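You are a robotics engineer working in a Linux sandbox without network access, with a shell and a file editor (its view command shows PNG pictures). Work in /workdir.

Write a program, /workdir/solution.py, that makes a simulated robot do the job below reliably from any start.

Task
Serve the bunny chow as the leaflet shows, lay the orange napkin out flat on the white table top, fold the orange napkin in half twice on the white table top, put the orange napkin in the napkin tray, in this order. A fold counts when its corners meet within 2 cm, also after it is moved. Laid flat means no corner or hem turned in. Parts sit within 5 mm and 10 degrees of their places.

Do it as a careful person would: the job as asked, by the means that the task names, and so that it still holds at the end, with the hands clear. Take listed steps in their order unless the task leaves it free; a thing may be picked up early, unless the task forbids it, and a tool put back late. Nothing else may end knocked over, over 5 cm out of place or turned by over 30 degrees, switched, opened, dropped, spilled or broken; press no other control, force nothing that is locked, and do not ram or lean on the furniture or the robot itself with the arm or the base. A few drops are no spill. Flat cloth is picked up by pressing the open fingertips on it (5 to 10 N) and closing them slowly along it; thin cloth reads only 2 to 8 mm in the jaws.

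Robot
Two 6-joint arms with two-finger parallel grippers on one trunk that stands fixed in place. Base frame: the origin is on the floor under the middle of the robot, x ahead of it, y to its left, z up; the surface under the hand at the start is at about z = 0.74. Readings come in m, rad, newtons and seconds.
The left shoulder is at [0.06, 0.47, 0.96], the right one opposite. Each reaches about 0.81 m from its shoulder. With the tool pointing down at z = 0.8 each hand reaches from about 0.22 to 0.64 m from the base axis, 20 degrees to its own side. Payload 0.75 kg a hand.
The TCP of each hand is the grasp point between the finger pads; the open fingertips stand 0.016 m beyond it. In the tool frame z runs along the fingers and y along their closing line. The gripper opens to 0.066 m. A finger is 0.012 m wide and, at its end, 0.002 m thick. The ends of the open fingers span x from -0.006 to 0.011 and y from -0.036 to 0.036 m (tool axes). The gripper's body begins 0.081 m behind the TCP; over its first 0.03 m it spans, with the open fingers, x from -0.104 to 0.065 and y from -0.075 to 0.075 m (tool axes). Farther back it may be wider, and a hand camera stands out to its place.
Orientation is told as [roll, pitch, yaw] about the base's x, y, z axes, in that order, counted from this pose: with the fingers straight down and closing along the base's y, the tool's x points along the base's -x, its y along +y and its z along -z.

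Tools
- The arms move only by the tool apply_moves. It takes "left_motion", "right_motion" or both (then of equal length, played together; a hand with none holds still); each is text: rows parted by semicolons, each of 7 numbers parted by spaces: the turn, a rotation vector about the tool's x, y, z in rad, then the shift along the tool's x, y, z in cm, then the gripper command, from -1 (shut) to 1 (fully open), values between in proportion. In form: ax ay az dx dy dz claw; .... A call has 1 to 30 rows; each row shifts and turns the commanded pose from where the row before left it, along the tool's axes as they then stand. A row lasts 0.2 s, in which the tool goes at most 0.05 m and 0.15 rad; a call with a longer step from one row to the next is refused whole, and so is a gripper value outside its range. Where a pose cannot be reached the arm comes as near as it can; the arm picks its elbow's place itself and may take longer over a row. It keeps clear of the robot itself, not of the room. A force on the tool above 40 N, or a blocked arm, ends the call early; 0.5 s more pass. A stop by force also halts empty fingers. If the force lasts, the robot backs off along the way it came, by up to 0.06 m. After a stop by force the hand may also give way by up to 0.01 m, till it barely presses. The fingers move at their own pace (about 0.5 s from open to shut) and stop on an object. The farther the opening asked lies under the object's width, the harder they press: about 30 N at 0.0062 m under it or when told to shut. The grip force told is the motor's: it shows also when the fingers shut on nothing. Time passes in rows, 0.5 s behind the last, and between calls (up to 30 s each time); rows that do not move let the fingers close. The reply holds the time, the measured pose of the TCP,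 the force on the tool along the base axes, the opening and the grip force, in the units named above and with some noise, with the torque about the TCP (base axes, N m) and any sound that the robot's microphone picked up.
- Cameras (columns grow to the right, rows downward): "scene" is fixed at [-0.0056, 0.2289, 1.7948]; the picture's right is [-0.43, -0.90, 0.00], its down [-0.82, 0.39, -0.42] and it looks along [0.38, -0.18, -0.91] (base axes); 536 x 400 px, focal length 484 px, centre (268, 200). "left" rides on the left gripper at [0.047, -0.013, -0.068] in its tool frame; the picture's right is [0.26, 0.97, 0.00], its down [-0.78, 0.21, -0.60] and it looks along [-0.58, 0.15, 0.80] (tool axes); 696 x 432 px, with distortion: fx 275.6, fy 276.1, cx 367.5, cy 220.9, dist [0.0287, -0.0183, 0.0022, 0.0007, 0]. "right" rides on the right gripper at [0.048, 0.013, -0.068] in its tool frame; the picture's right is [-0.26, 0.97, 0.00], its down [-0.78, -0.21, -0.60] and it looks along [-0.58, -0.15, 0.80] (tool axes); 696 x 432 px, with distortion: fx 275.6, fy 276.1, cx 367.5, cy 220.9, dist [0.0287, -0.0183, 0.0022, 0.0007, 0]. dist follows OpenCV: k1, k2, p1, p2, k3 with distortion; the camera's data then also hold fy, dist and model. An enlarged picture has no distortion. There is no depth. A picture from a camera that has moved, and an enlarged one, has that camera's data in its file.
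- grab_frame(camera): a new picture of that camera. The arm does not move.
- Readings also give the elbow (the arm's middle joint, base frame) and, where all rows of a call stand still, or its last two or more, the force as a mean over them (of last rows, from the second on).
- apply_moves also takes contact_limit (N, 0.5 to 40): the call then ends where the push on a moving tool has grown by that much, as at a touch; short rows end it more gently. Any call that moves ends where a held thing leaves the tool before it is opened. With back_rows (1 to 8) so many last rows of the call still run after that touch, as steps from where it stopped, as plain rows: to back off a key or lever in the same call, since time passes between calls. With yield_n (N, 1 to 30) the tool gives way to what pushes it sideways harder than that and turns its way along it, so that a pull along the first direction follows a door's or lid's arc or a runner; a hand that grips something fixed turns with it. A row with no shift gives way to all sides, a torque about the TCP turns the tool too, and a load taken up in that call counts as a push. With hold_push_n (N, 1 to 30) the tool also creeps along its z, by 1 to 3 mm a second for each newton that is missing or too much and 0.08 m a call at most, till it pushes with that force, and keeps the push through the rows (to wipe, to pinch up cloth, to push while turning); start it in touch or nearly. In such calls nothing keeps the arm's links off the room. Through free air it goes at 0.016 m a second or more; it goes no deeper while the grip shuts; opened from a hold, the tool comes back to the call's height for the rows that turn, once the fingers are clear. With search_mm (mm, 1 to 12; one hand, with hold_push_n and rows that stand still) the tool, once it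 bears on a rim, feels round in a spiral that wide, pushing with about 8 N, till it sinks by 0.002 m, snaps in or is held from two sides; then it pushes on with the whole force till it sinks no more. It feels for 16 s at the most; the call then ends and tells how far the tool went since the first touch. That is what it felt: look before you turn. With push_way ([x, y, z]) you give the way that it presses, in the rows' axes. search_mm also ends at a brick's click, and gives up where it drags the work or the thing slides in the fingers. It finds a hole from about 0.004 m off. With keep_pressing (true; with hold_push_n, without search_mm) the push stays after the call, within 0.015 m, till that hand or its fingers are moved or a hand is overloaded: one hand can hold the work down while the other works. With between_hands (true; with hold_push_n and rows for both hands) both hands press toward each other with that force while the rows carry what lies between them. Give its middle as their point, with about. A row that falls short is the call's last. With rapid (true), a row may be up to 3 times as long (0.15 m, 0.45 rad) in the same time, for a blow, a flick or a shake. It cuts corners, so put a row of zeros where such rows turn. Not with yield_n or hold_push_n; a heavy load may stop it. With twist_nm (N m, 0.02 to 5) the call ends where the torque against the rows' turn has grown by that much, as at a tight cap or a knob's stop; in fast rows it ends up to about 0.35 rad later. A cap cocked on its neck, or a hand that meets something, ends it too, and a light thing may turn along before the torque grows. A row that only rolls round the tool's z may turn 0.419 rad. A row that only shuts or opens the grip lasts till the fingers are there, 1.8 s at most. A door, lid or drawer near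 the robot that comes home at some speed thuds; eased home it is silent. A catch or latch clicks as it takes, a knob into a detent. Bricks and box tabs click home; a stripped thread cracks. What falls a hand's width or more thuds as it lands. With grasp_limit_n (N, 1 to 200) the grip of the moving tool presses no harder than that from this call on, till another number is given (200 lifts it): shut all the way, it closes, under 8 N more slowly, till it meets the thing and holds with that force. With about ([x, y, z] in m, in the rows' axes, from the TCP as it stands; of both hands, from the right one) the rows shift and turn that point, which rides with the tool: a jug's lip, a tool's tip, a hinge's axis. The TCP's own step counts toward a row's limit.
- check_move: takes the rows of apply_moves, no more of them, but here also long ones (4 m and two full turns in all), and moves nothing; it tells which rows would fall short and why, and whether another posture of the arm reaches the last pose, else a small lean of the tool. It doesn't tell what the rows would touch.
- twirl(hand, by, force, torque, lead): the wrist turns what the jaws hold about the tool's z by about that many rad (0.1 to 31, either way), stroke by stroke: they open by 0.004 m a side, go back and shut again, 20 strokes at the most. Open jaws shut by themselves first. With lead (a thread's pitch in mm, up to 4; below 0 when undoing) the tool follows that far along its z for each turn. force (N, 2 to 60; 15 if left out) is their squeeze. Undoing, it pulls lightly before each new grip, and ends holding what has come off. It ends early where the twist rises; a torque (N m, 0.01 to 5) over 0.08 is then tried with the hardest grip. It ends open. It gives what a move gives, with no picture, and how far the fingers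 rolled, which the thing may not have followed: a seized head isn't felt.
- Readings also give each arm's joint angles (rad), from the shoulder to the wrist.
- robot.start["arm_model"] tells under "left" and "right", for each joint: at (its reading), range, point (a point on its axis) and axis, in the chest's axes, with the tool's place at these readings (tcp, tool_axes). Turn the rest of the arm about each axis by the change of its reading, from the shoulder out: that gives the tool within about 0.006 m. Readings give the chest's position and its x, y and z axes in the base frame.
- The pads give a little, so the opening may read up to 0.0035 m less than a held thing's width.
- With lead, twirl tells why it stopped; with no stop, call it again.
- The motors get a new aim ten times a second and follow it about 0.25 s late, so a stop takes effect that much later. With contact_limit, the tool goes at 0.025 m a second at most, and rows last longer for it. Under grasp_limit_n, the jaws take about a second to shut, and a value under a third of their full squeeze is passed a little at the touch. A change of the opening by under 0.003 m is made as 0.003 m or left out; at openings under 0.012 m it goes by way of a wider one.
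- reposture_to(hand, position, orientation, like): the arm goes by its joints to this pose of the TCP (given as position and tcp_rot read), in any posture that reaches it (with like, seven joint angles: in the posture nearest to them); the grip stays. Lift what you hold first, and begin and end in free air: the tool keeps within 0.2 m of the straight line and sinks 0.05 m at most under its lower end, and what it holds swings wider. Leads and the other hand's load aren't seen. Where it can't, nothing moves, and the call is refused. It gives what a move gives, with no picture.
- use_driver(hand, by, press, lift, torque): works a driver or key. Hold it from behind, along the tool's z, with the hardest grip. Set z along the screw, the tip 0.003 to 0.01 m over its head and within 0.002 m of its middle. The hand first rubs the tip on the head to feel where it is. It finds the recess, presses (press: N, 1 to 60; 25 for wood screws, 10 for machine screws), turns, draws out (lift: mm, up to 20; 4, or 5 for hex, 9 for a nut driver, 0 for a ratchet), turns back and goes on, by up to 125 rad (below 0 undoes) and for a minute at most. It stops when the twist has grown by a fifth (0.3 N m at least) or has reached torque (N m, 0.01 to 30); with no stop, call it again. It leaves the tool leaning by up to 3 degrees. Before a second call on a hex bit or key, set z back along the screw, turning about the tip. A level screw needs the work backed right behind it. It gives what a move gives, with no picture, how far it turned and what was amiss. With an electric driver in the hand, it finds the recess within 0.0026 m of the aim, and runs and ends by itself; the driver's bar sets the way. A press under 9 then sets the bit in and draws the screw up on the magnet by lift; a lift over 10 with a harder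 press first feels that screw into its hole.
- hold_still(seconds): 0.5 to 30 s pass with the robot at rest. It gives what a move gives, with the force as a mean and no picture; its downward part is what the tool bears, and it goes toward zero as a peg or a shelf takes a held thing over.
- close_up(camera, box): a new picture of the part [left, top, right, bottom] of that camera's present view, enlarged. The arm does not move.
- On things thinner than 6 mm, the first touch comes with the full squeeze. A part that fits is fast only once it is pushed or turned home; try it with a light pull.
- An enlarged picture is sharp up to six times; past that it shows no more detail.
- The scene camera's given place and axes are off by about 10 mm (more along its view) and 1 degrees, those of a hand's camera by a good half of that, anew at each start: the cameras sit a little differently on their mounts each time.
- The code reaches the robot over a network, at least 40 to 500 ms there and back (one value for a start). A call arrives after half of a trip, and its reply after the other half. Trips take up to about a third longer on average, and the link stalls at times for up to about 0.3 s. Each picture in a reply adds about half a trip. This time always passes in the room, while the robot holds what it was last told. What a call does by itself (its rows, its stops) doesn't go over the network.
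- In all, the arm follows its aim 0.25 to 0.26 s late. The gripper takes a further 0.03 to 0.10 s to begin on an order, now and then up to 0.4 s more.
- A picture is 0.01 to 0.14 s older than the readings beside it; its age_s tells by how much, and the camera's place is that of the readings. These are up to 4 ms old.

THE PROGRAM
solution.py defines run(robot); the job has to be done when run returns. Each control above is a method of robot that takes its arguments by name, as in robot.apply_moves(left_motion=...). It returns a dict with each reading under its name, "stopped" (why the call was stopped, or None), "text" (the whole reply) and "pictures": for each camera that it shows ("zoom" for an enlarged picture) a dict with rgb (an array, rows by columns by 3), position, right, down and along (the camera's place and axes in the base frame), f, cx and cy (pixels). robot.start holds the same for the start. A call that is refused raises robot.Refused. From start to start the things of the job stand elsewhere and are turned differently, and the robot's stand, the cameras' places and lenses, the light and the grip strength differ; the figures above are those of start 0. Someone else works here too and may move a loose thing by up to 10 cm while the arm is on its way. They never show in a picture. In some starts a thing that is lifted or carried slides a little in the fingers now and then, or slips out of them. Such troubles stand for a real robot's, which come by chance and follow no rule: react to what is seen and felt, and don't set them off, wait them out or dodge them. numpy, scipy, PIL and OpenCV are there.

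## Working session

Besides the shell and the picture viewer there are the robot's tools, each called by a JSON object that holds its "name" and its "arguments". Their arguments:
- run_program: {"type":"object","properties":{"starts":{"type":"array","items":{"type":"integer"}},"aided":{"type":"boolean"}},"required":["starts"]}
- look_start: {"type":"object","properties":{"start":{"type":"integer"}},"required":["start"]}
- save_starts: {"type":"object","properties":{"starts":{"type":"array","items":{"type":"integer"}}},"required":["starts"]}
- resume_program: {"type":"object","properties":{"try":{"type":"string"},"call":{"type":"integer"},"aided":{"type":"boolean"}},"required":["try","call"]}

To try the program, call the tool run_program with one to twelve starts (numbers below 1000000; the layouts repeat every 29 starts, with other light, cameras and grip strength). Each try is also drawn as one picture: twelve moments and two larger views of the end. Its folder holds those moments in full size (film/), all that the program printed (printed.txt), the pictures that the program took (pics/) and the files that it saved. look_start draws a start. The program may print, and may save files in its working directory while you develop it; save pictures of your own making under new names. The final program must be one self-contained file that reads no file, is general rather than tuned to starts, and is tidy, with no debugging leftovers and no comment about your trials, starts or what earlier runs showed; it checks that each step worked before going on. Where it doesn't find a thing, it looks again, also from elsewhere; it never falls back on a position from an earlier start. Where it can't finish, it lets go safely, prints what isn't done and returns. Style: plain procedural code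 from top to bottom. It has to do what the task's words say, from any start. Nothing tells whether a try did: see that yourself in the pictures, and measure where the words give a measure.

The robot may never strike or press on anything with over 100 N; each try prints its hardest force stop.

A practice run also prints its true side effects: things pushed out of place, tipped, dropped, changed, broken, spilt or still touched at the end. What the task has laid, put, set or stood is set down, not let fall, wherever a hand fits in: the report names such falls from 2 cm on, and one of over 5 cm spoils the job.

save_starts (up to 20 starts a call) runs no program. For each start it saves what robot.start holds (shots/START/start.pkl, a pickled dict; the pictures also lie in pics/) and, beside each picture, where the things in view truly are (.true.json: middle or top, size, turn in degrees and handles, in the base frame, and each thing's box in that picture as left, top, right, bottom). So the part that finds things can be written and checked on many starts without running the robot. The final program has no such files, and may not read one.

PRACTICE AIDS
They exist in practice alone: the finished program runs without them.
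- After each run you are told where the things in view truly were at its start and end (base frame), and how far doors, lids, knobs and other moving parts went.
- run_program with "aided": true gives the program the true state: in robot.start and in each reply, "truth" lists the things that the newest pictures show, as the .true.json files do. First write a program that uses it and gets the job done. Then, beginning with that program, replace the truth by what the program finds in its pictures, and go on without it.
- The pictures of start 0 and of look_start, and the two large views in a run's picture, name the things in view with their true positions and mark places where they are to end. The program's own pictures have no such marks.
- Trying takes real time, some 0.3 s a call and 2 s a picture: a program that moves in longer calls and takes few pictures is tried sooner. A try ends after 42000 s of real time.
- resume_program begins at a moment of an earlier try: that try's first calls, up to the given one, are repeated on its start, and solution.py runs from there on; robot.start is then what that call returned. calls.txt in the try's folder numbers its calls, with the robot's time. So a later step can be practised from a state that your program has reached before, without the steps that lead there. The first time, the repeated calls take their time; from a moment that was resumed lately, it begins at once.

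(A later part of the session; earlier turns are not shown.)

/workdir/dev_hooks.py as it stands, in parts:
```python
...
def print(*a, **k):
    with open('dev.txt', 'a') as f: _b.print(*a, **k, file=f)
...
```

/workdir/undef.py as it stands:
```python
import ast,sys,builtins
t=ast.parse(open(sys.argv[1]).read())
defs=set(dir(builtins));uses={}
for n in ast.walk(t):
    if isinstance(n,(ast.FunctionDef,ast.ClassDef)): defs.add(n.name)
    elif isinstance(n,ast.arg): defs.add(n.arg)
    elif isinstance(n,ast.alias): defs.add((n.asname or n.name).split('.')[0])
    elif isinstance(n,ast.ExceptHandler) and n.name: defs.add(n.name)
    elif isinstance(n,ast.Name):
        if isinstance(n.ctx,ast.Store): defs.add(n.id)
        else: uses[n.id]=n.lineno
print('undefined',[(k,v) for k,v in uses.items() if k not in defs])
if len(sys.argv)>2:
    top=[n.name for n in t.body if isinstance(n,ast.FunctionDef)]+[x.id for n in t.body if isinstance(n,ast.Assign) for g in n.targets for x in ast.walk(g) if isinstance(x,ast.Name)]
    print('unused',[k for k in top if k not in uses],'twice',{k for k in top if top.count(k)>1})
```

```bash
cd /workdir && grep -n "TIME_ALLOWED" solution.py src/*.py && wc -l solution.py && ls runs | tail -15 && cat build.sh
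```

```text
solution.py:1742:TIME_ALLOWED = 3400.0
solution.py:1983:    return TIME_ALLOWED - JOB["reply"]["time"]
src/p7_napkin.py:101:TIME_ALLOWED = 3400.0
src/p7_napkin.py:353:    return TIME_ALLOWED - JOB["reply"]["time"]
2531 solution.py
203_start51
203_start53
203_start9
204_start166
204_start167
204_start168
204_start169
204_start170
204_start171
204_start172
204_start173
204_start174
204_start175
204_start176
204_start177
#!/bin/bash
# build.sh [experiment files]: concatenates the sources into solution.py; with none, the final program
cd /workdir
if [ -n "$1" ]; then cat src/p*.py dev_hooks.py "$@" > solution.py; else cat src/p*.py | grep -v '#D$' > solution.py; fi
cat src/p*.py | grep -v '#D$' > lib.py; python3 -m py_compile solution.py lib.py
```

View /workdir/runs/204_start171/film.png

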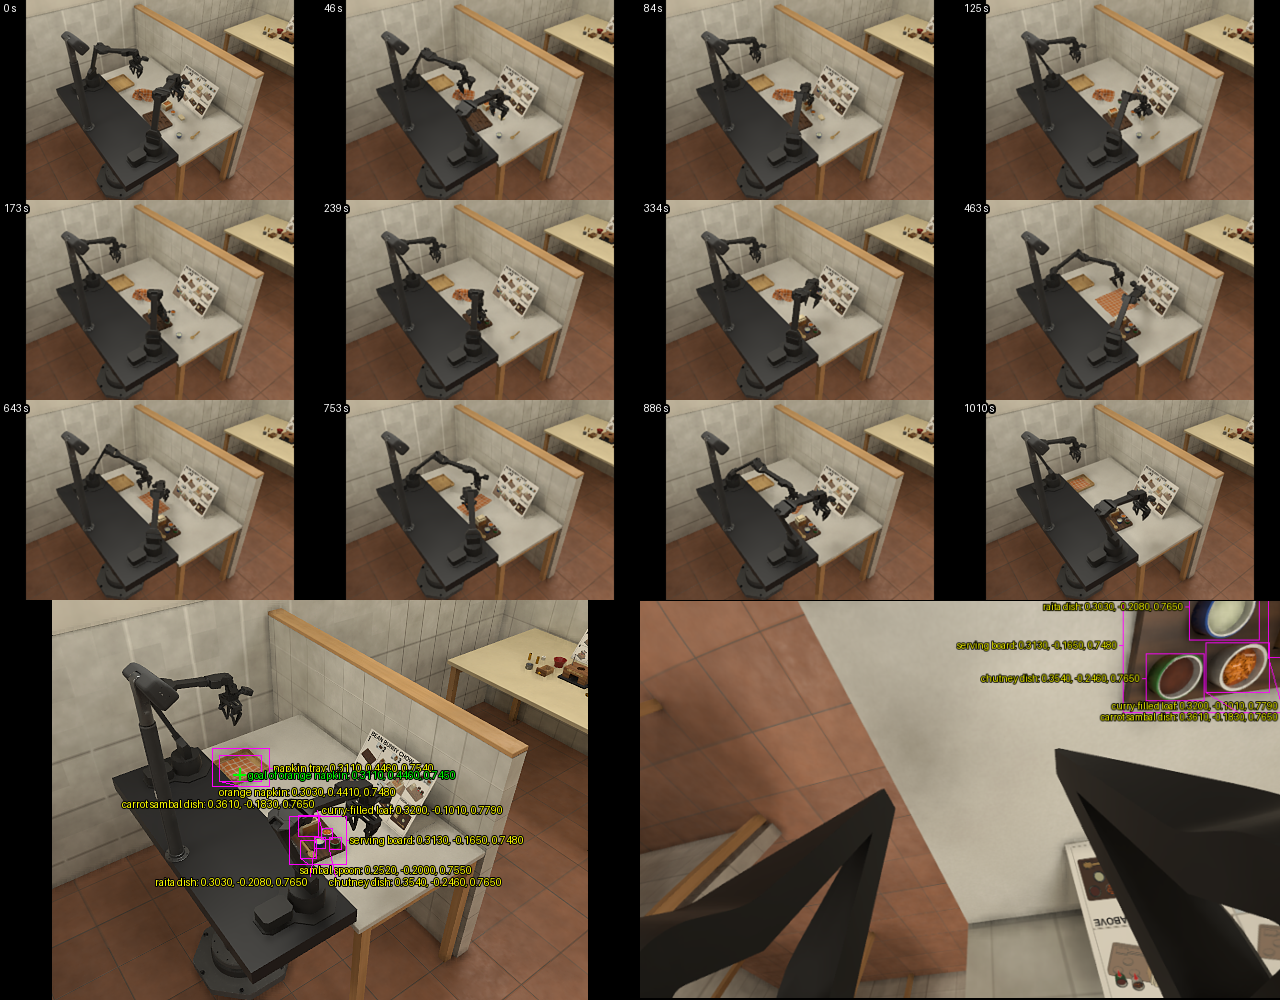

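```bash
cd /workdir && ls runs/204_start171/pics | grep png | tail -14; for s in 166 167 168 169 170 171 172 173 174 175 176 177; do echo "== $s: $(tail -1 runs/204_start$s/calls.txt | cut -c1-80)"; cat runs/204_start$s/printed.txt; done; ls runs/204_start171; grep -n "time_left" solution.py
```

```text
694_right.png
696_right.png
697_right.png
699_right.png
701_right.png
703_right.png
705_right.png
707_right.png
709_right.png
711_right.png
713_right.png
715_right.png
717_right.png
719_right.png
== 166: 1840 3498.8 s apply_moves
Not done: napkin laid flat, first fold, second fold, napkin in the tray
== 167: 536 847.5 s apply_moves
== 168: 966 1622.2 s apply_moves
== 169: 586 993.7 s apply_moves
== 170: 633 1024.4 s apply_moves
== 171: 664 1009.9 s apply_moves
== 172: 2086 3496.4 s apply_moves
Not done: napkin laid flat, first fold, second fold, napkin in the tray
== 173: 616 1184.5 s apply_moves
== 174: 705 1019.5 s apply_moves
== 175: 2069 3612.6 s apply_moves
== 176: 964 1557.0 s apply_moves
== 177: 578 876.5 s apply_moves
calls.txt
film
film.png
pics
printed.txt
solution.py
1982:def time_left():
2028:    while lifts < MOST_LIFTS and time_left() > 0:
2442:    seen, allowed = untidiness(layers), np.interp(time_left(), [200.0, 600.0], [3.0, 1.0])
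2475:    while time_left() > 0:
2481:        if time_left() > 0:
```

View /workdir/runs/204_start172/film.png

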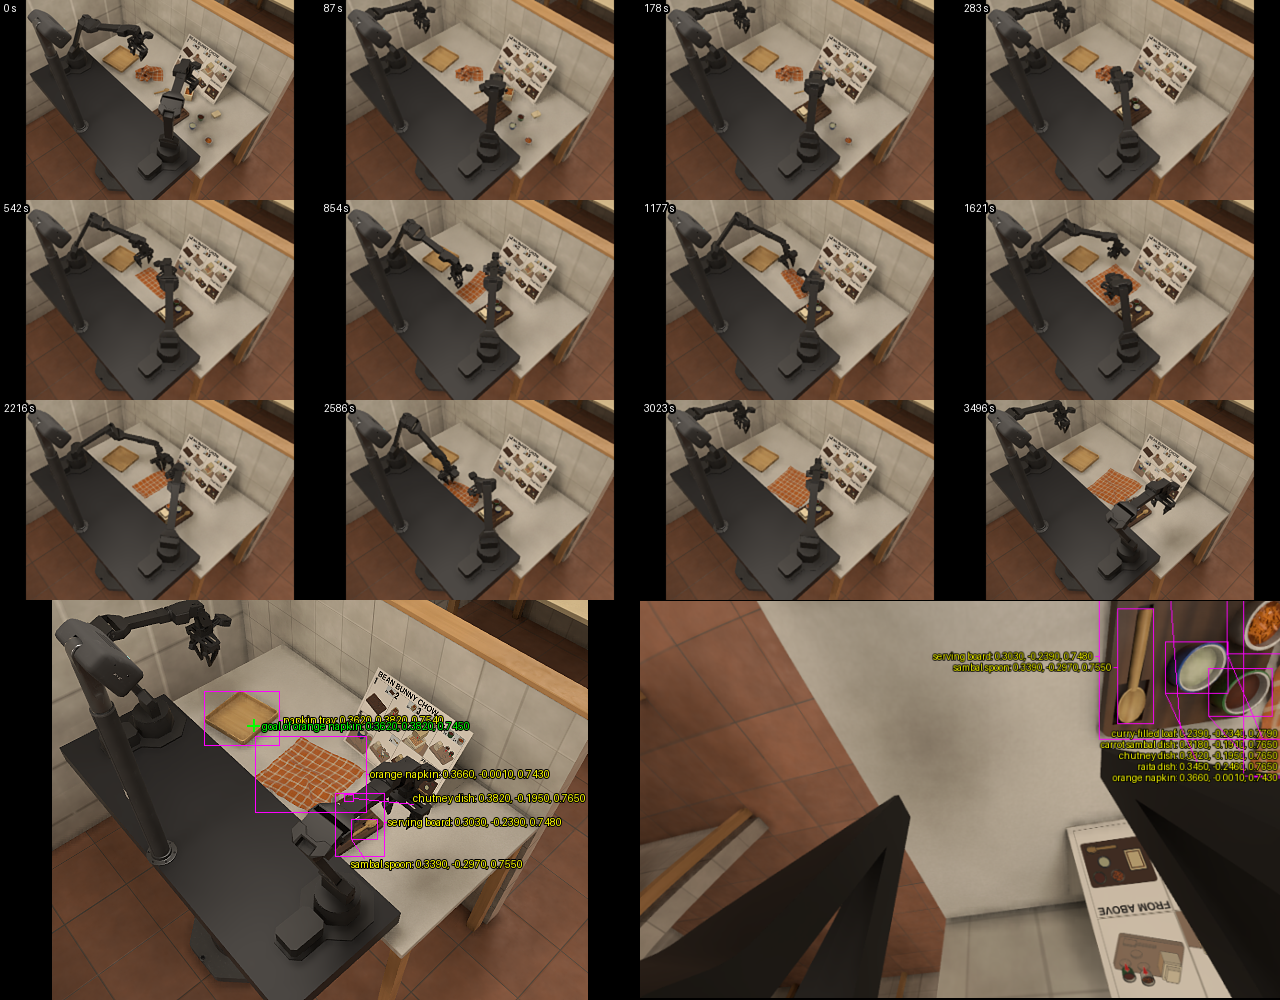

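View /workdir/runs/204_start166/film.png

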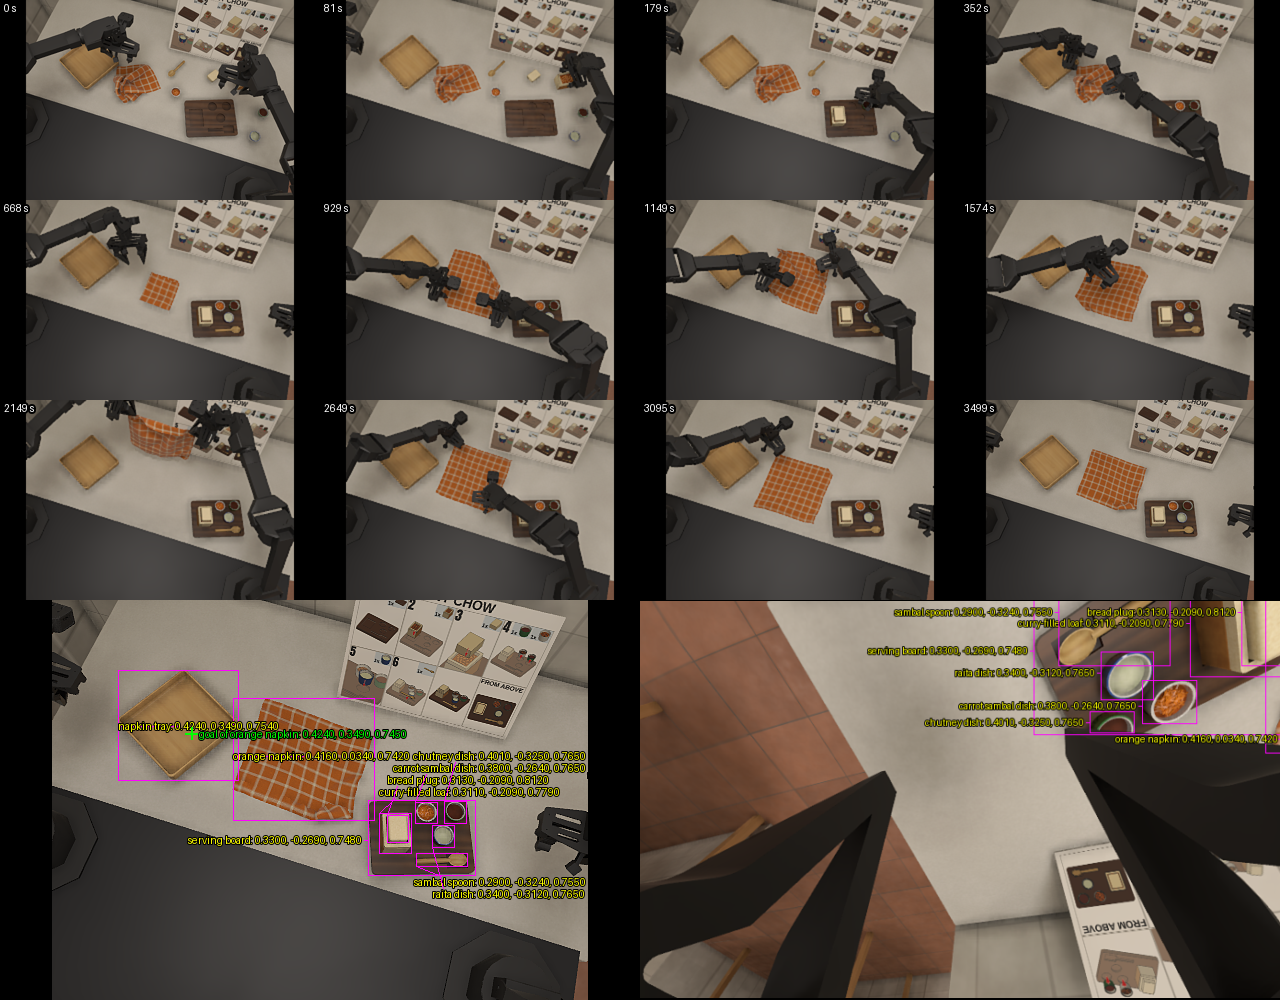

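```bash
cd /workdir && sed -n 2400,2531p solution.py; grep -n "def untidiness" -A22 solution.py; cmp solution.py runs/204_start171/solution.py && echo same-as-tested
```

```text
    """Slide the napkin under two fingertips until it lies within the tray's rim.  True once it is seen to."""
    for tries_left in (3, 2, 1, 0):
        if see_in_tray() is None:
            return False
        box, reach = cloth_box(), np.abs(own_frame(PLACE["tray"], JOB["cloth"])).max()
        if reach < 0.092 or not tries_left:
            return reach < 0.1
        start = np.r_[at_height(box, TABLE + TRAY_LEVEL), 0.0, 0.0, 0.0]
        end = np.r_[at_height(PLACE["tray"], TABLE + TRAY_LEVEL), 0.0, 0.0, wrap(PLACE["tray"][2] - box[2], np.pi / 2)]
        slide([{"left": pose} for pose in np.linspace(start, end, 3)], OPENING)


def put_in_tray():
    """Slide the folded napkin to the tray's side and draw it in over the rim.  True once it is seen to lie within."""
    measure(look_at("left", PLACE["tray"], 0.3), "tray", 0.14)
    return draw_by_crease(*plan_entry()) and square_in_tray()


# ---------------------------------------------------------------- the job

NAPKIN_STEPS = ("napkin laid flat", "first fold", "second fold", "napkin in the tray")


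def serve_all():
    """Look over the table and put the parts on the board in the leaflet's order.  True if all sit there."""
    views = survey(0.0) or survey(0.03) or survey(-0.04)
    if not views:
        return False
    find_things(views[:6])
    JOB["home"] = PLACE["board"].copy()
    if not all(name in PLACE or look_for(name) for name in SEATS):
        return False
    draw_out_board()
    for name in SEATS:
        if not serve(name):
            return False
        JOB["done"].append(name)
    return True


def may_stay(layers):
    """True if the fold is seen to be tidy; else it is to be opened and made anew.  The demands ease as the time for that runs out."""
    seen, allowed = untidiness(layers), np.interp(time_left(), [200.0, 600.0], [3.0, 1.0])
    if 1 <= seen < allowed:
        print("No time is left to redo an untidy fold: its corners may not meet.")
    return seen < allowed


def fold_once():
    """Spread the napkin and fold it in half.  True once it is seen to lie so."""
    for tolerance in (1.0, 1.2, 1.5, 2.0, 2.0):
        views = lay_flat()
        if views is None:
            return False
        JOB["done"].append("napkin laid flat")
        JOB["offsets"] = stripe_offsets(views)
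        if fold(views, 1, tolerance):
            return may_stay(2)
    return False


def fold_again():
    """Turn the once folded napkin a quarter round, its crease to the left, and fold it in half.  True once it is seen to lie so."""
    shift_napkin(0.0, -np.pi / 2)
    for _ in range(4):
        views = smooth_strip()
        if views is None:
            return False
        if fold(views, 2, 1.0):
            return may_stay(4)
    return False


def fold_twice():
    """Spread the napkin and fold it twice, anew until both folds are tidy.  True once they are."""
    while time_left() > 0:
        if fold_once():
            JOB["done"].append("first fold")
            if fold_again():
                JOB["done"].append("second fold")
                return True
        if time_left() > 0:
            JOB["done"] = list(SEATS)
            open_fold()
    return False


def do_napkin():
    JOB["spot"] = napkin_spot()
    make_room()
    if fold_twice():
        if put_in_tray():
            JOB["done"].append("napkin in the tray")
    if slide_board(JOB["home"]):
        JOB["done"].append("board back in its place")


def check_serving():
    """Look at the parts once more, now that the board has been pushed, and seat anew one that has left its place."""
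    for name in SEATS:
        hand = nearer_hand(seat_of(name))
        look_at(hand, seat_of(name), 0.2)
        if not sits(hand, name, 2.5) and (name == "loaf" or not serve(name)):
            JOB["done"].remove(name)


def clear_hands():
    """Set down whatever a hand still holds, and take both hands out of the way."""
    for hand in HANDS:
        if ARM[hand]["opening"] == 0 and holds([hand]):
            pose = where(hand)
            glide({hand: raised(pose, TABLE + 0.005 - pose[2])}, pace=0.01, contact_limit=12)
            let_go(hand, gap(hand) + 0.012)
    for hand in HANDS:
        park(hand)


def run(robot):
    begin(robot)
    JOB.update(dice=np.random.default_rng(0), facing=1, handled=False)
    try:
        for hand in HANDS:
            renew_aim(hand)
        if serve_all():
            do_napkin()
            check_serving()
    except (robot.Refused, ValueError) as trouble:
        print("Stopped:", trouble)
    clear_hands()
    missing = [step for step in (*SEATS, *NAPKIN_STEPS, "board back in its place") if step not in JOB["done"]]
    if missing:
        print("Not done:", ", ".join(missing))
2301:def untidiness(layers):
2302-    """Look at the napkin.  Under 1 if it lies as a clean, flat rectangle of so many layers.
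2303-    A corner that falls short under the others sticks out at the side, or its slack shows as a hump."""
2304-    if see_napkin() is None:
2305-        return 9.0
2306-    sizes = np.sort(cv2.minAreaRect((JOB["cloth"] * 1000).astype(np.float32))[1]) / 1000
2307-    excess = sizes - NAPKIN / np.array([2, layers / 2])
2308-    unfilled = 1 - cloth_share() * NAPKIN ** 2 / sizes.prod()
2309-    views = [look_at(hand, cloth_box()[:2] - [0.025, 0.0], 0.33, 0.45) for hand in HANDS]
2310-    hump = np.nanpercentile(relief(views), 99.5)
2311-    return (np.array([np.abs(excess).max(), unfilled, hump]) / TIDY[layers]).max()
2312-
2313-
2314-def carry_route(crease, across):
2315-    """The grip on the middle of a crease, given as [x, y, the way out], and the route from there into the tray."""
2316-    tilt, inset, goal = 0.5, 0.008, PLACE["tray"]
2317-    grip = unwound("left", [*laid([-inset, 0.0], crease), TABLE, 0.0, 0.0, crease[2] + across])
2318-    entry = crease[2] + wrap(goal[2] - crease[2], np.pi / 2)
2319-    route = route_of(np.r_[goal[:2], grip[2:5], grip[5] + entry - crease[2]], way(entry), ENTERING)
2320-    route[:2, :2] += np.outer([1.0, 0.7], grip[:2] - route[0, :2])
2321-    return np.vstack([raised(tipped(grip, way(crease[2]), tilt), ASTRIDE / 2 * np.sin(tilt)), route])
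2322-
2323-
same-as-tested
```

```bash
cd /workdir && python3 - <<'E'
import glob, os
from PIL import Image, ImageDraw
def last(s, n, cams):
    fs=[f for f in glob.glob(f'runs/204_start{s}/pics/*.png') if any(c in os.path.basename(f) for c in cams)]
    fs.sort(key=lambda f:int(os.path.basename(f).split('_')[0]))
    return fs[-n:]
def sheet(fs,out,w=464,h=288,c=4):
    im=Image.new('RGB',(w*c,h*((len(fs)+c-1)//c)))
    for i,f in enumerate(fs):
        p=Image.open(f).convert('RGB'); p.thumbnail((w,h)); ImageDraw.Draw(p).text((3,3),os.path.basename(f),fill=(0,255,255))
        im.paste(p,((i%c)*w,(i//c)*h))
    im.save(out)
sheet(last(171,12,['right']),'check171.png')
sheet(last(175,16,['zoom']),'check175.png',400,340)
E
```

```text
Traceback (most recent call last):
AttributeError: '_idat' object has no attribute 'fileno'

During handling of the above exception, another exception occurred:

Traceback (most recent call last):
  File "<stdin>", line 14, in <module>
  File "<stdin>", line 12, in sheet
ValueError: cannot write empty image
```

```bash
cd /workdir && python3 - <<'E'
import glob, os
from PIL import Image, ImageDraw
fs=[f for f in glob.glob('runs/204_start175/pics/*.png') if 'left' in os.path.basename(f)]
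fs.sort(key=lambda f:int(os.path.basename(f).split('_')[0])); fs=fs[-9:]
w,h,c=600,372,3
im=Image.new('RGB',(w*c,h*3))
for i,f in enumerate(fs):
    p=Image.open(f).convert('RGB'); p.thumbnail((w,h)); ImageDraw.Draw(p).text((3,3),os.path.basename(f),fill=(0,255,255))
    im.paste(p,((i%c)*w,(i//c)*h))
im.save('check175.png')
E
```

```text
(no output)
```

View /workdir/check171.png

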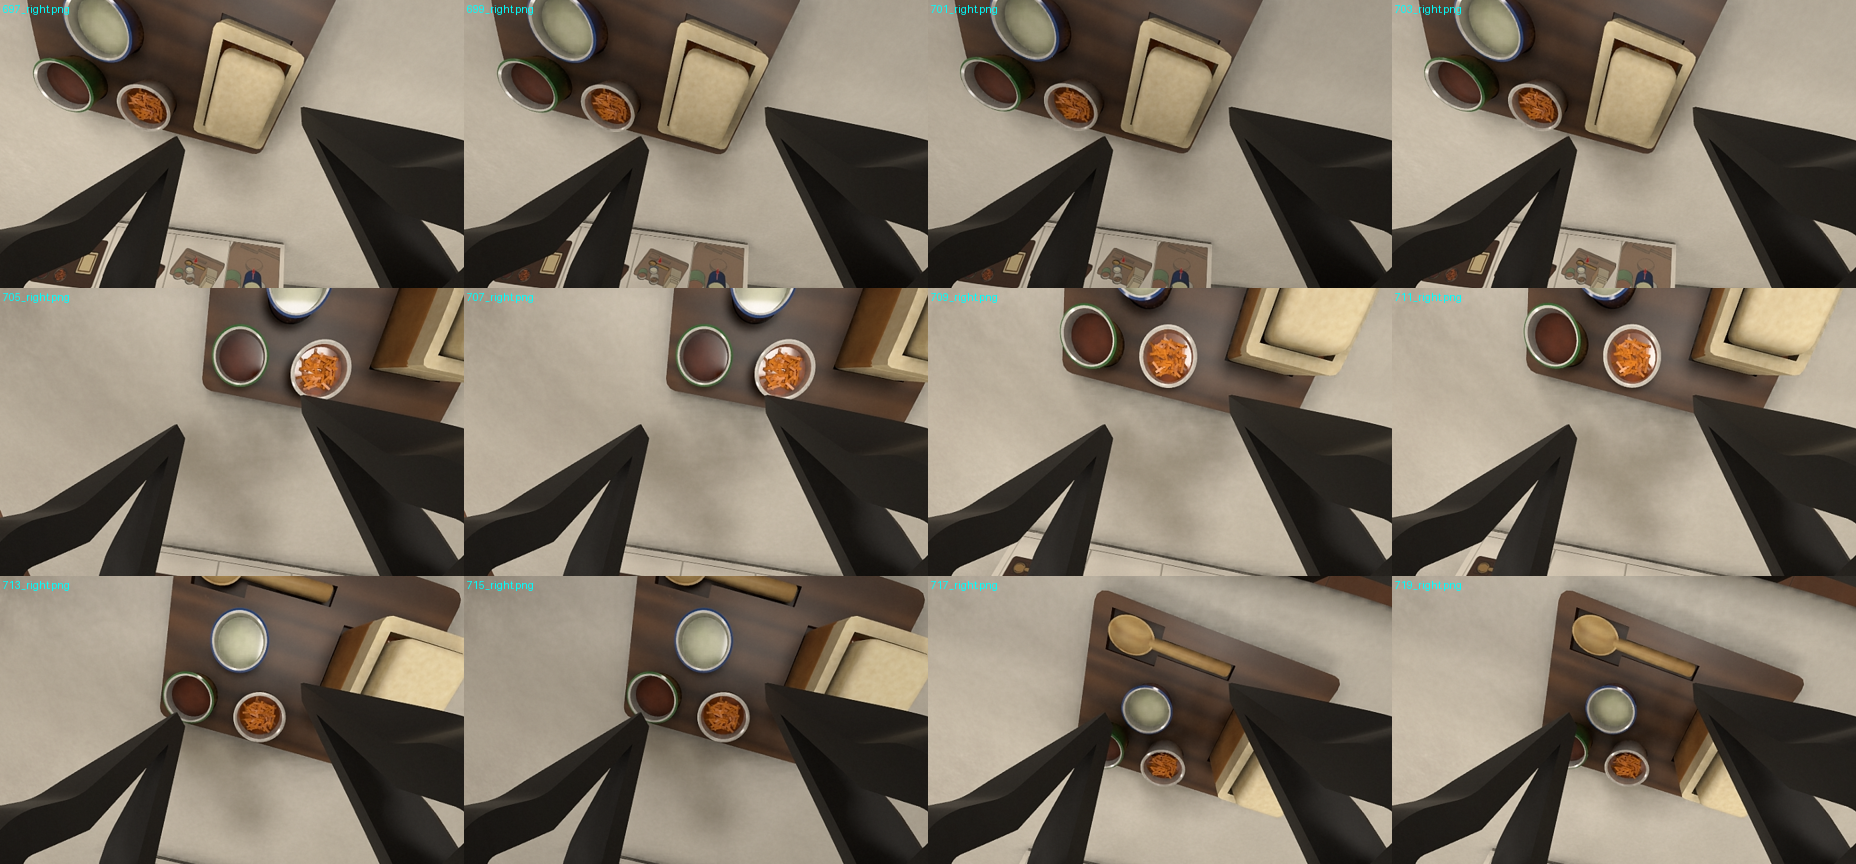

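View /workdir/check175.png

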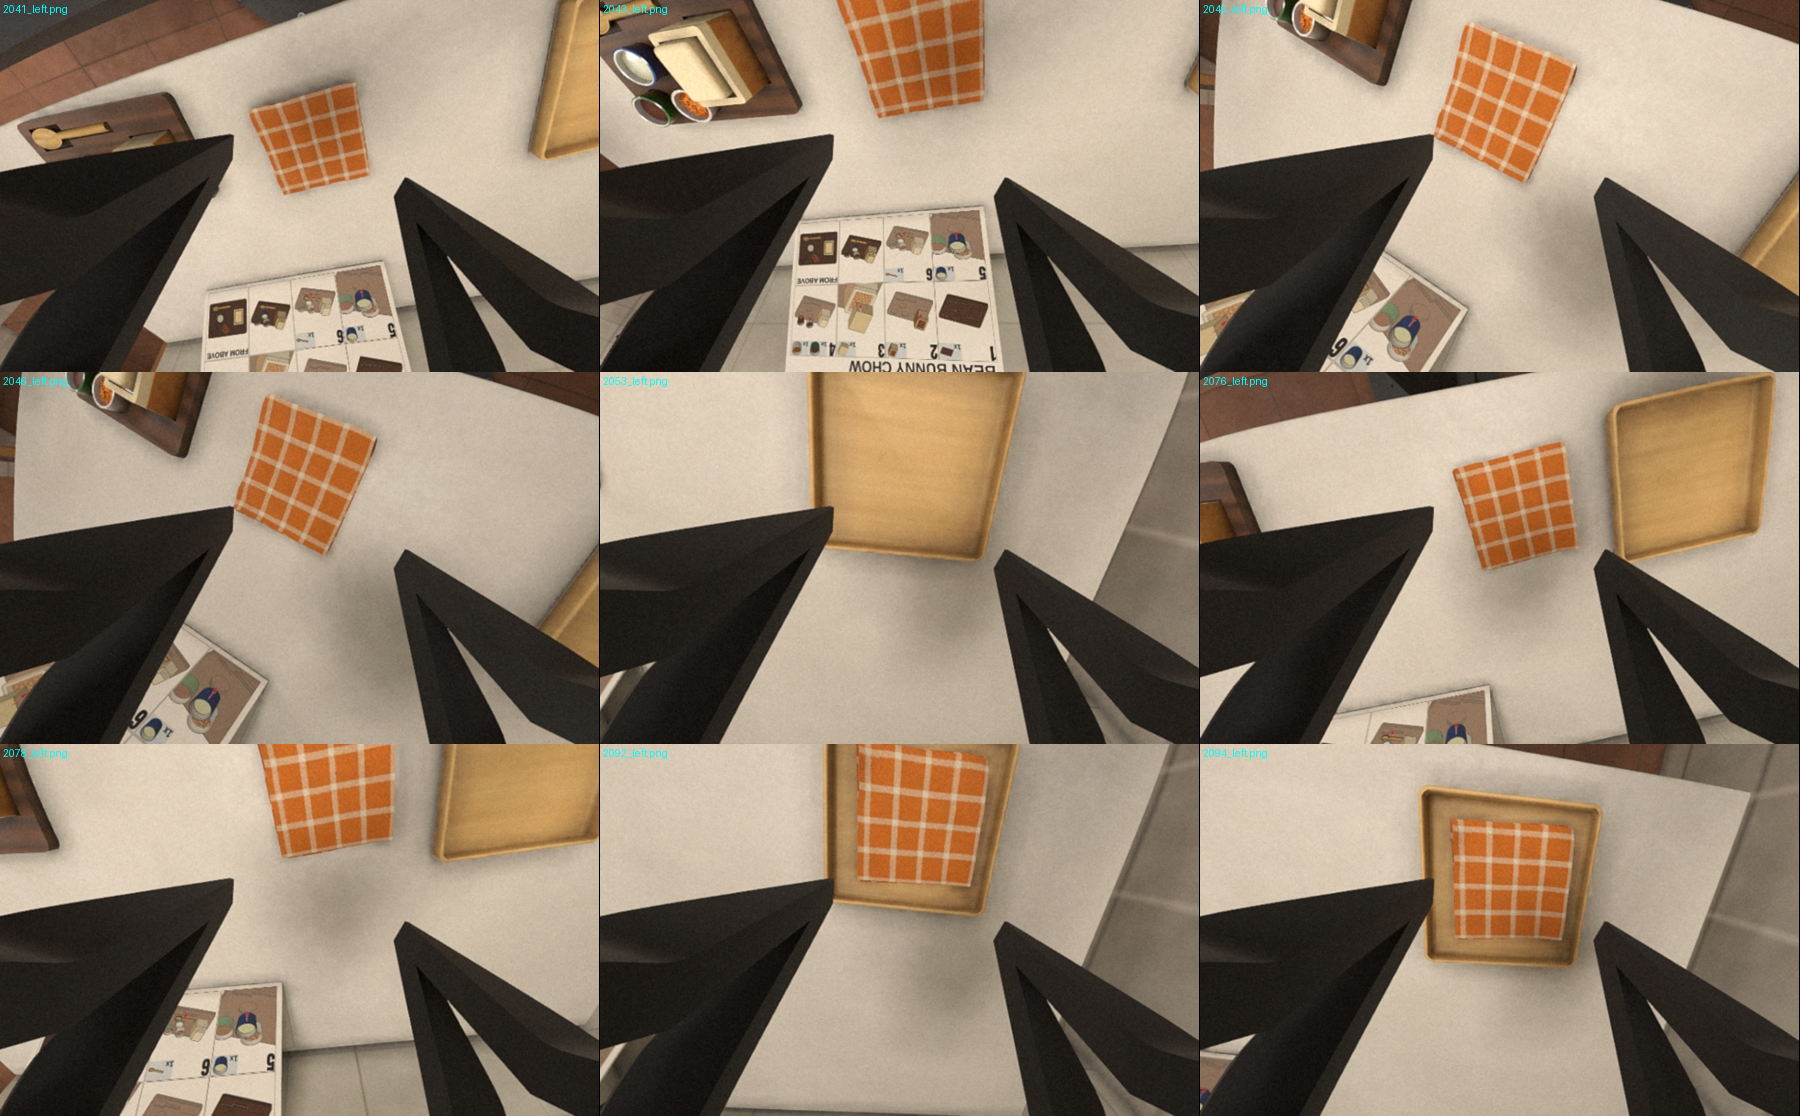

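```bash
cd /workdir && sed -i 's/^TIME_ALLOWED = .*/TIME_ALLOWED = 12000.0/' src/p7_napkin.py && ./build.sh && python3 undef.py solution.py; diff runs/204_start171/solution.py solution.py; echo "--- imports / file use / prints"; grep -nE "^(import|from) |[^_a-z]open\(|np\.(load|save)|imwrite|imread|pickle|truth|print\(" solution.py; echo "--- trial talk"; grep -niE "start [0-9]+|earlier run|trial|debug|TODO" solution.py; mkdir -p /tmp/alone && cp solution.py /tmp/alone/ && cd /tmp/alone && python3 -c "import solution; print('imports alone:', callable(solution.run), solution.TIME_ALLOWED)"
```

```text
undefined []
1742c1742
< TIME_ALLOWED = 3400.0
---
> TIME_ALLOWED = 12000.0
--- imports / file use / prints
6:import cv2
7:import numpy as np
8:from scipy import ndimage
9:from scipy.optimize import least_squares
10:from scipy.spatial.transform import Rotation
2444:        print("No time is left to redo an untidy fold: its corners may not meet.")
2527:        print("Stopped:", trouble)
2531:        print("Not done:", ", ".join(missing))
--- trial talk
imports alone: True 12000.0
```

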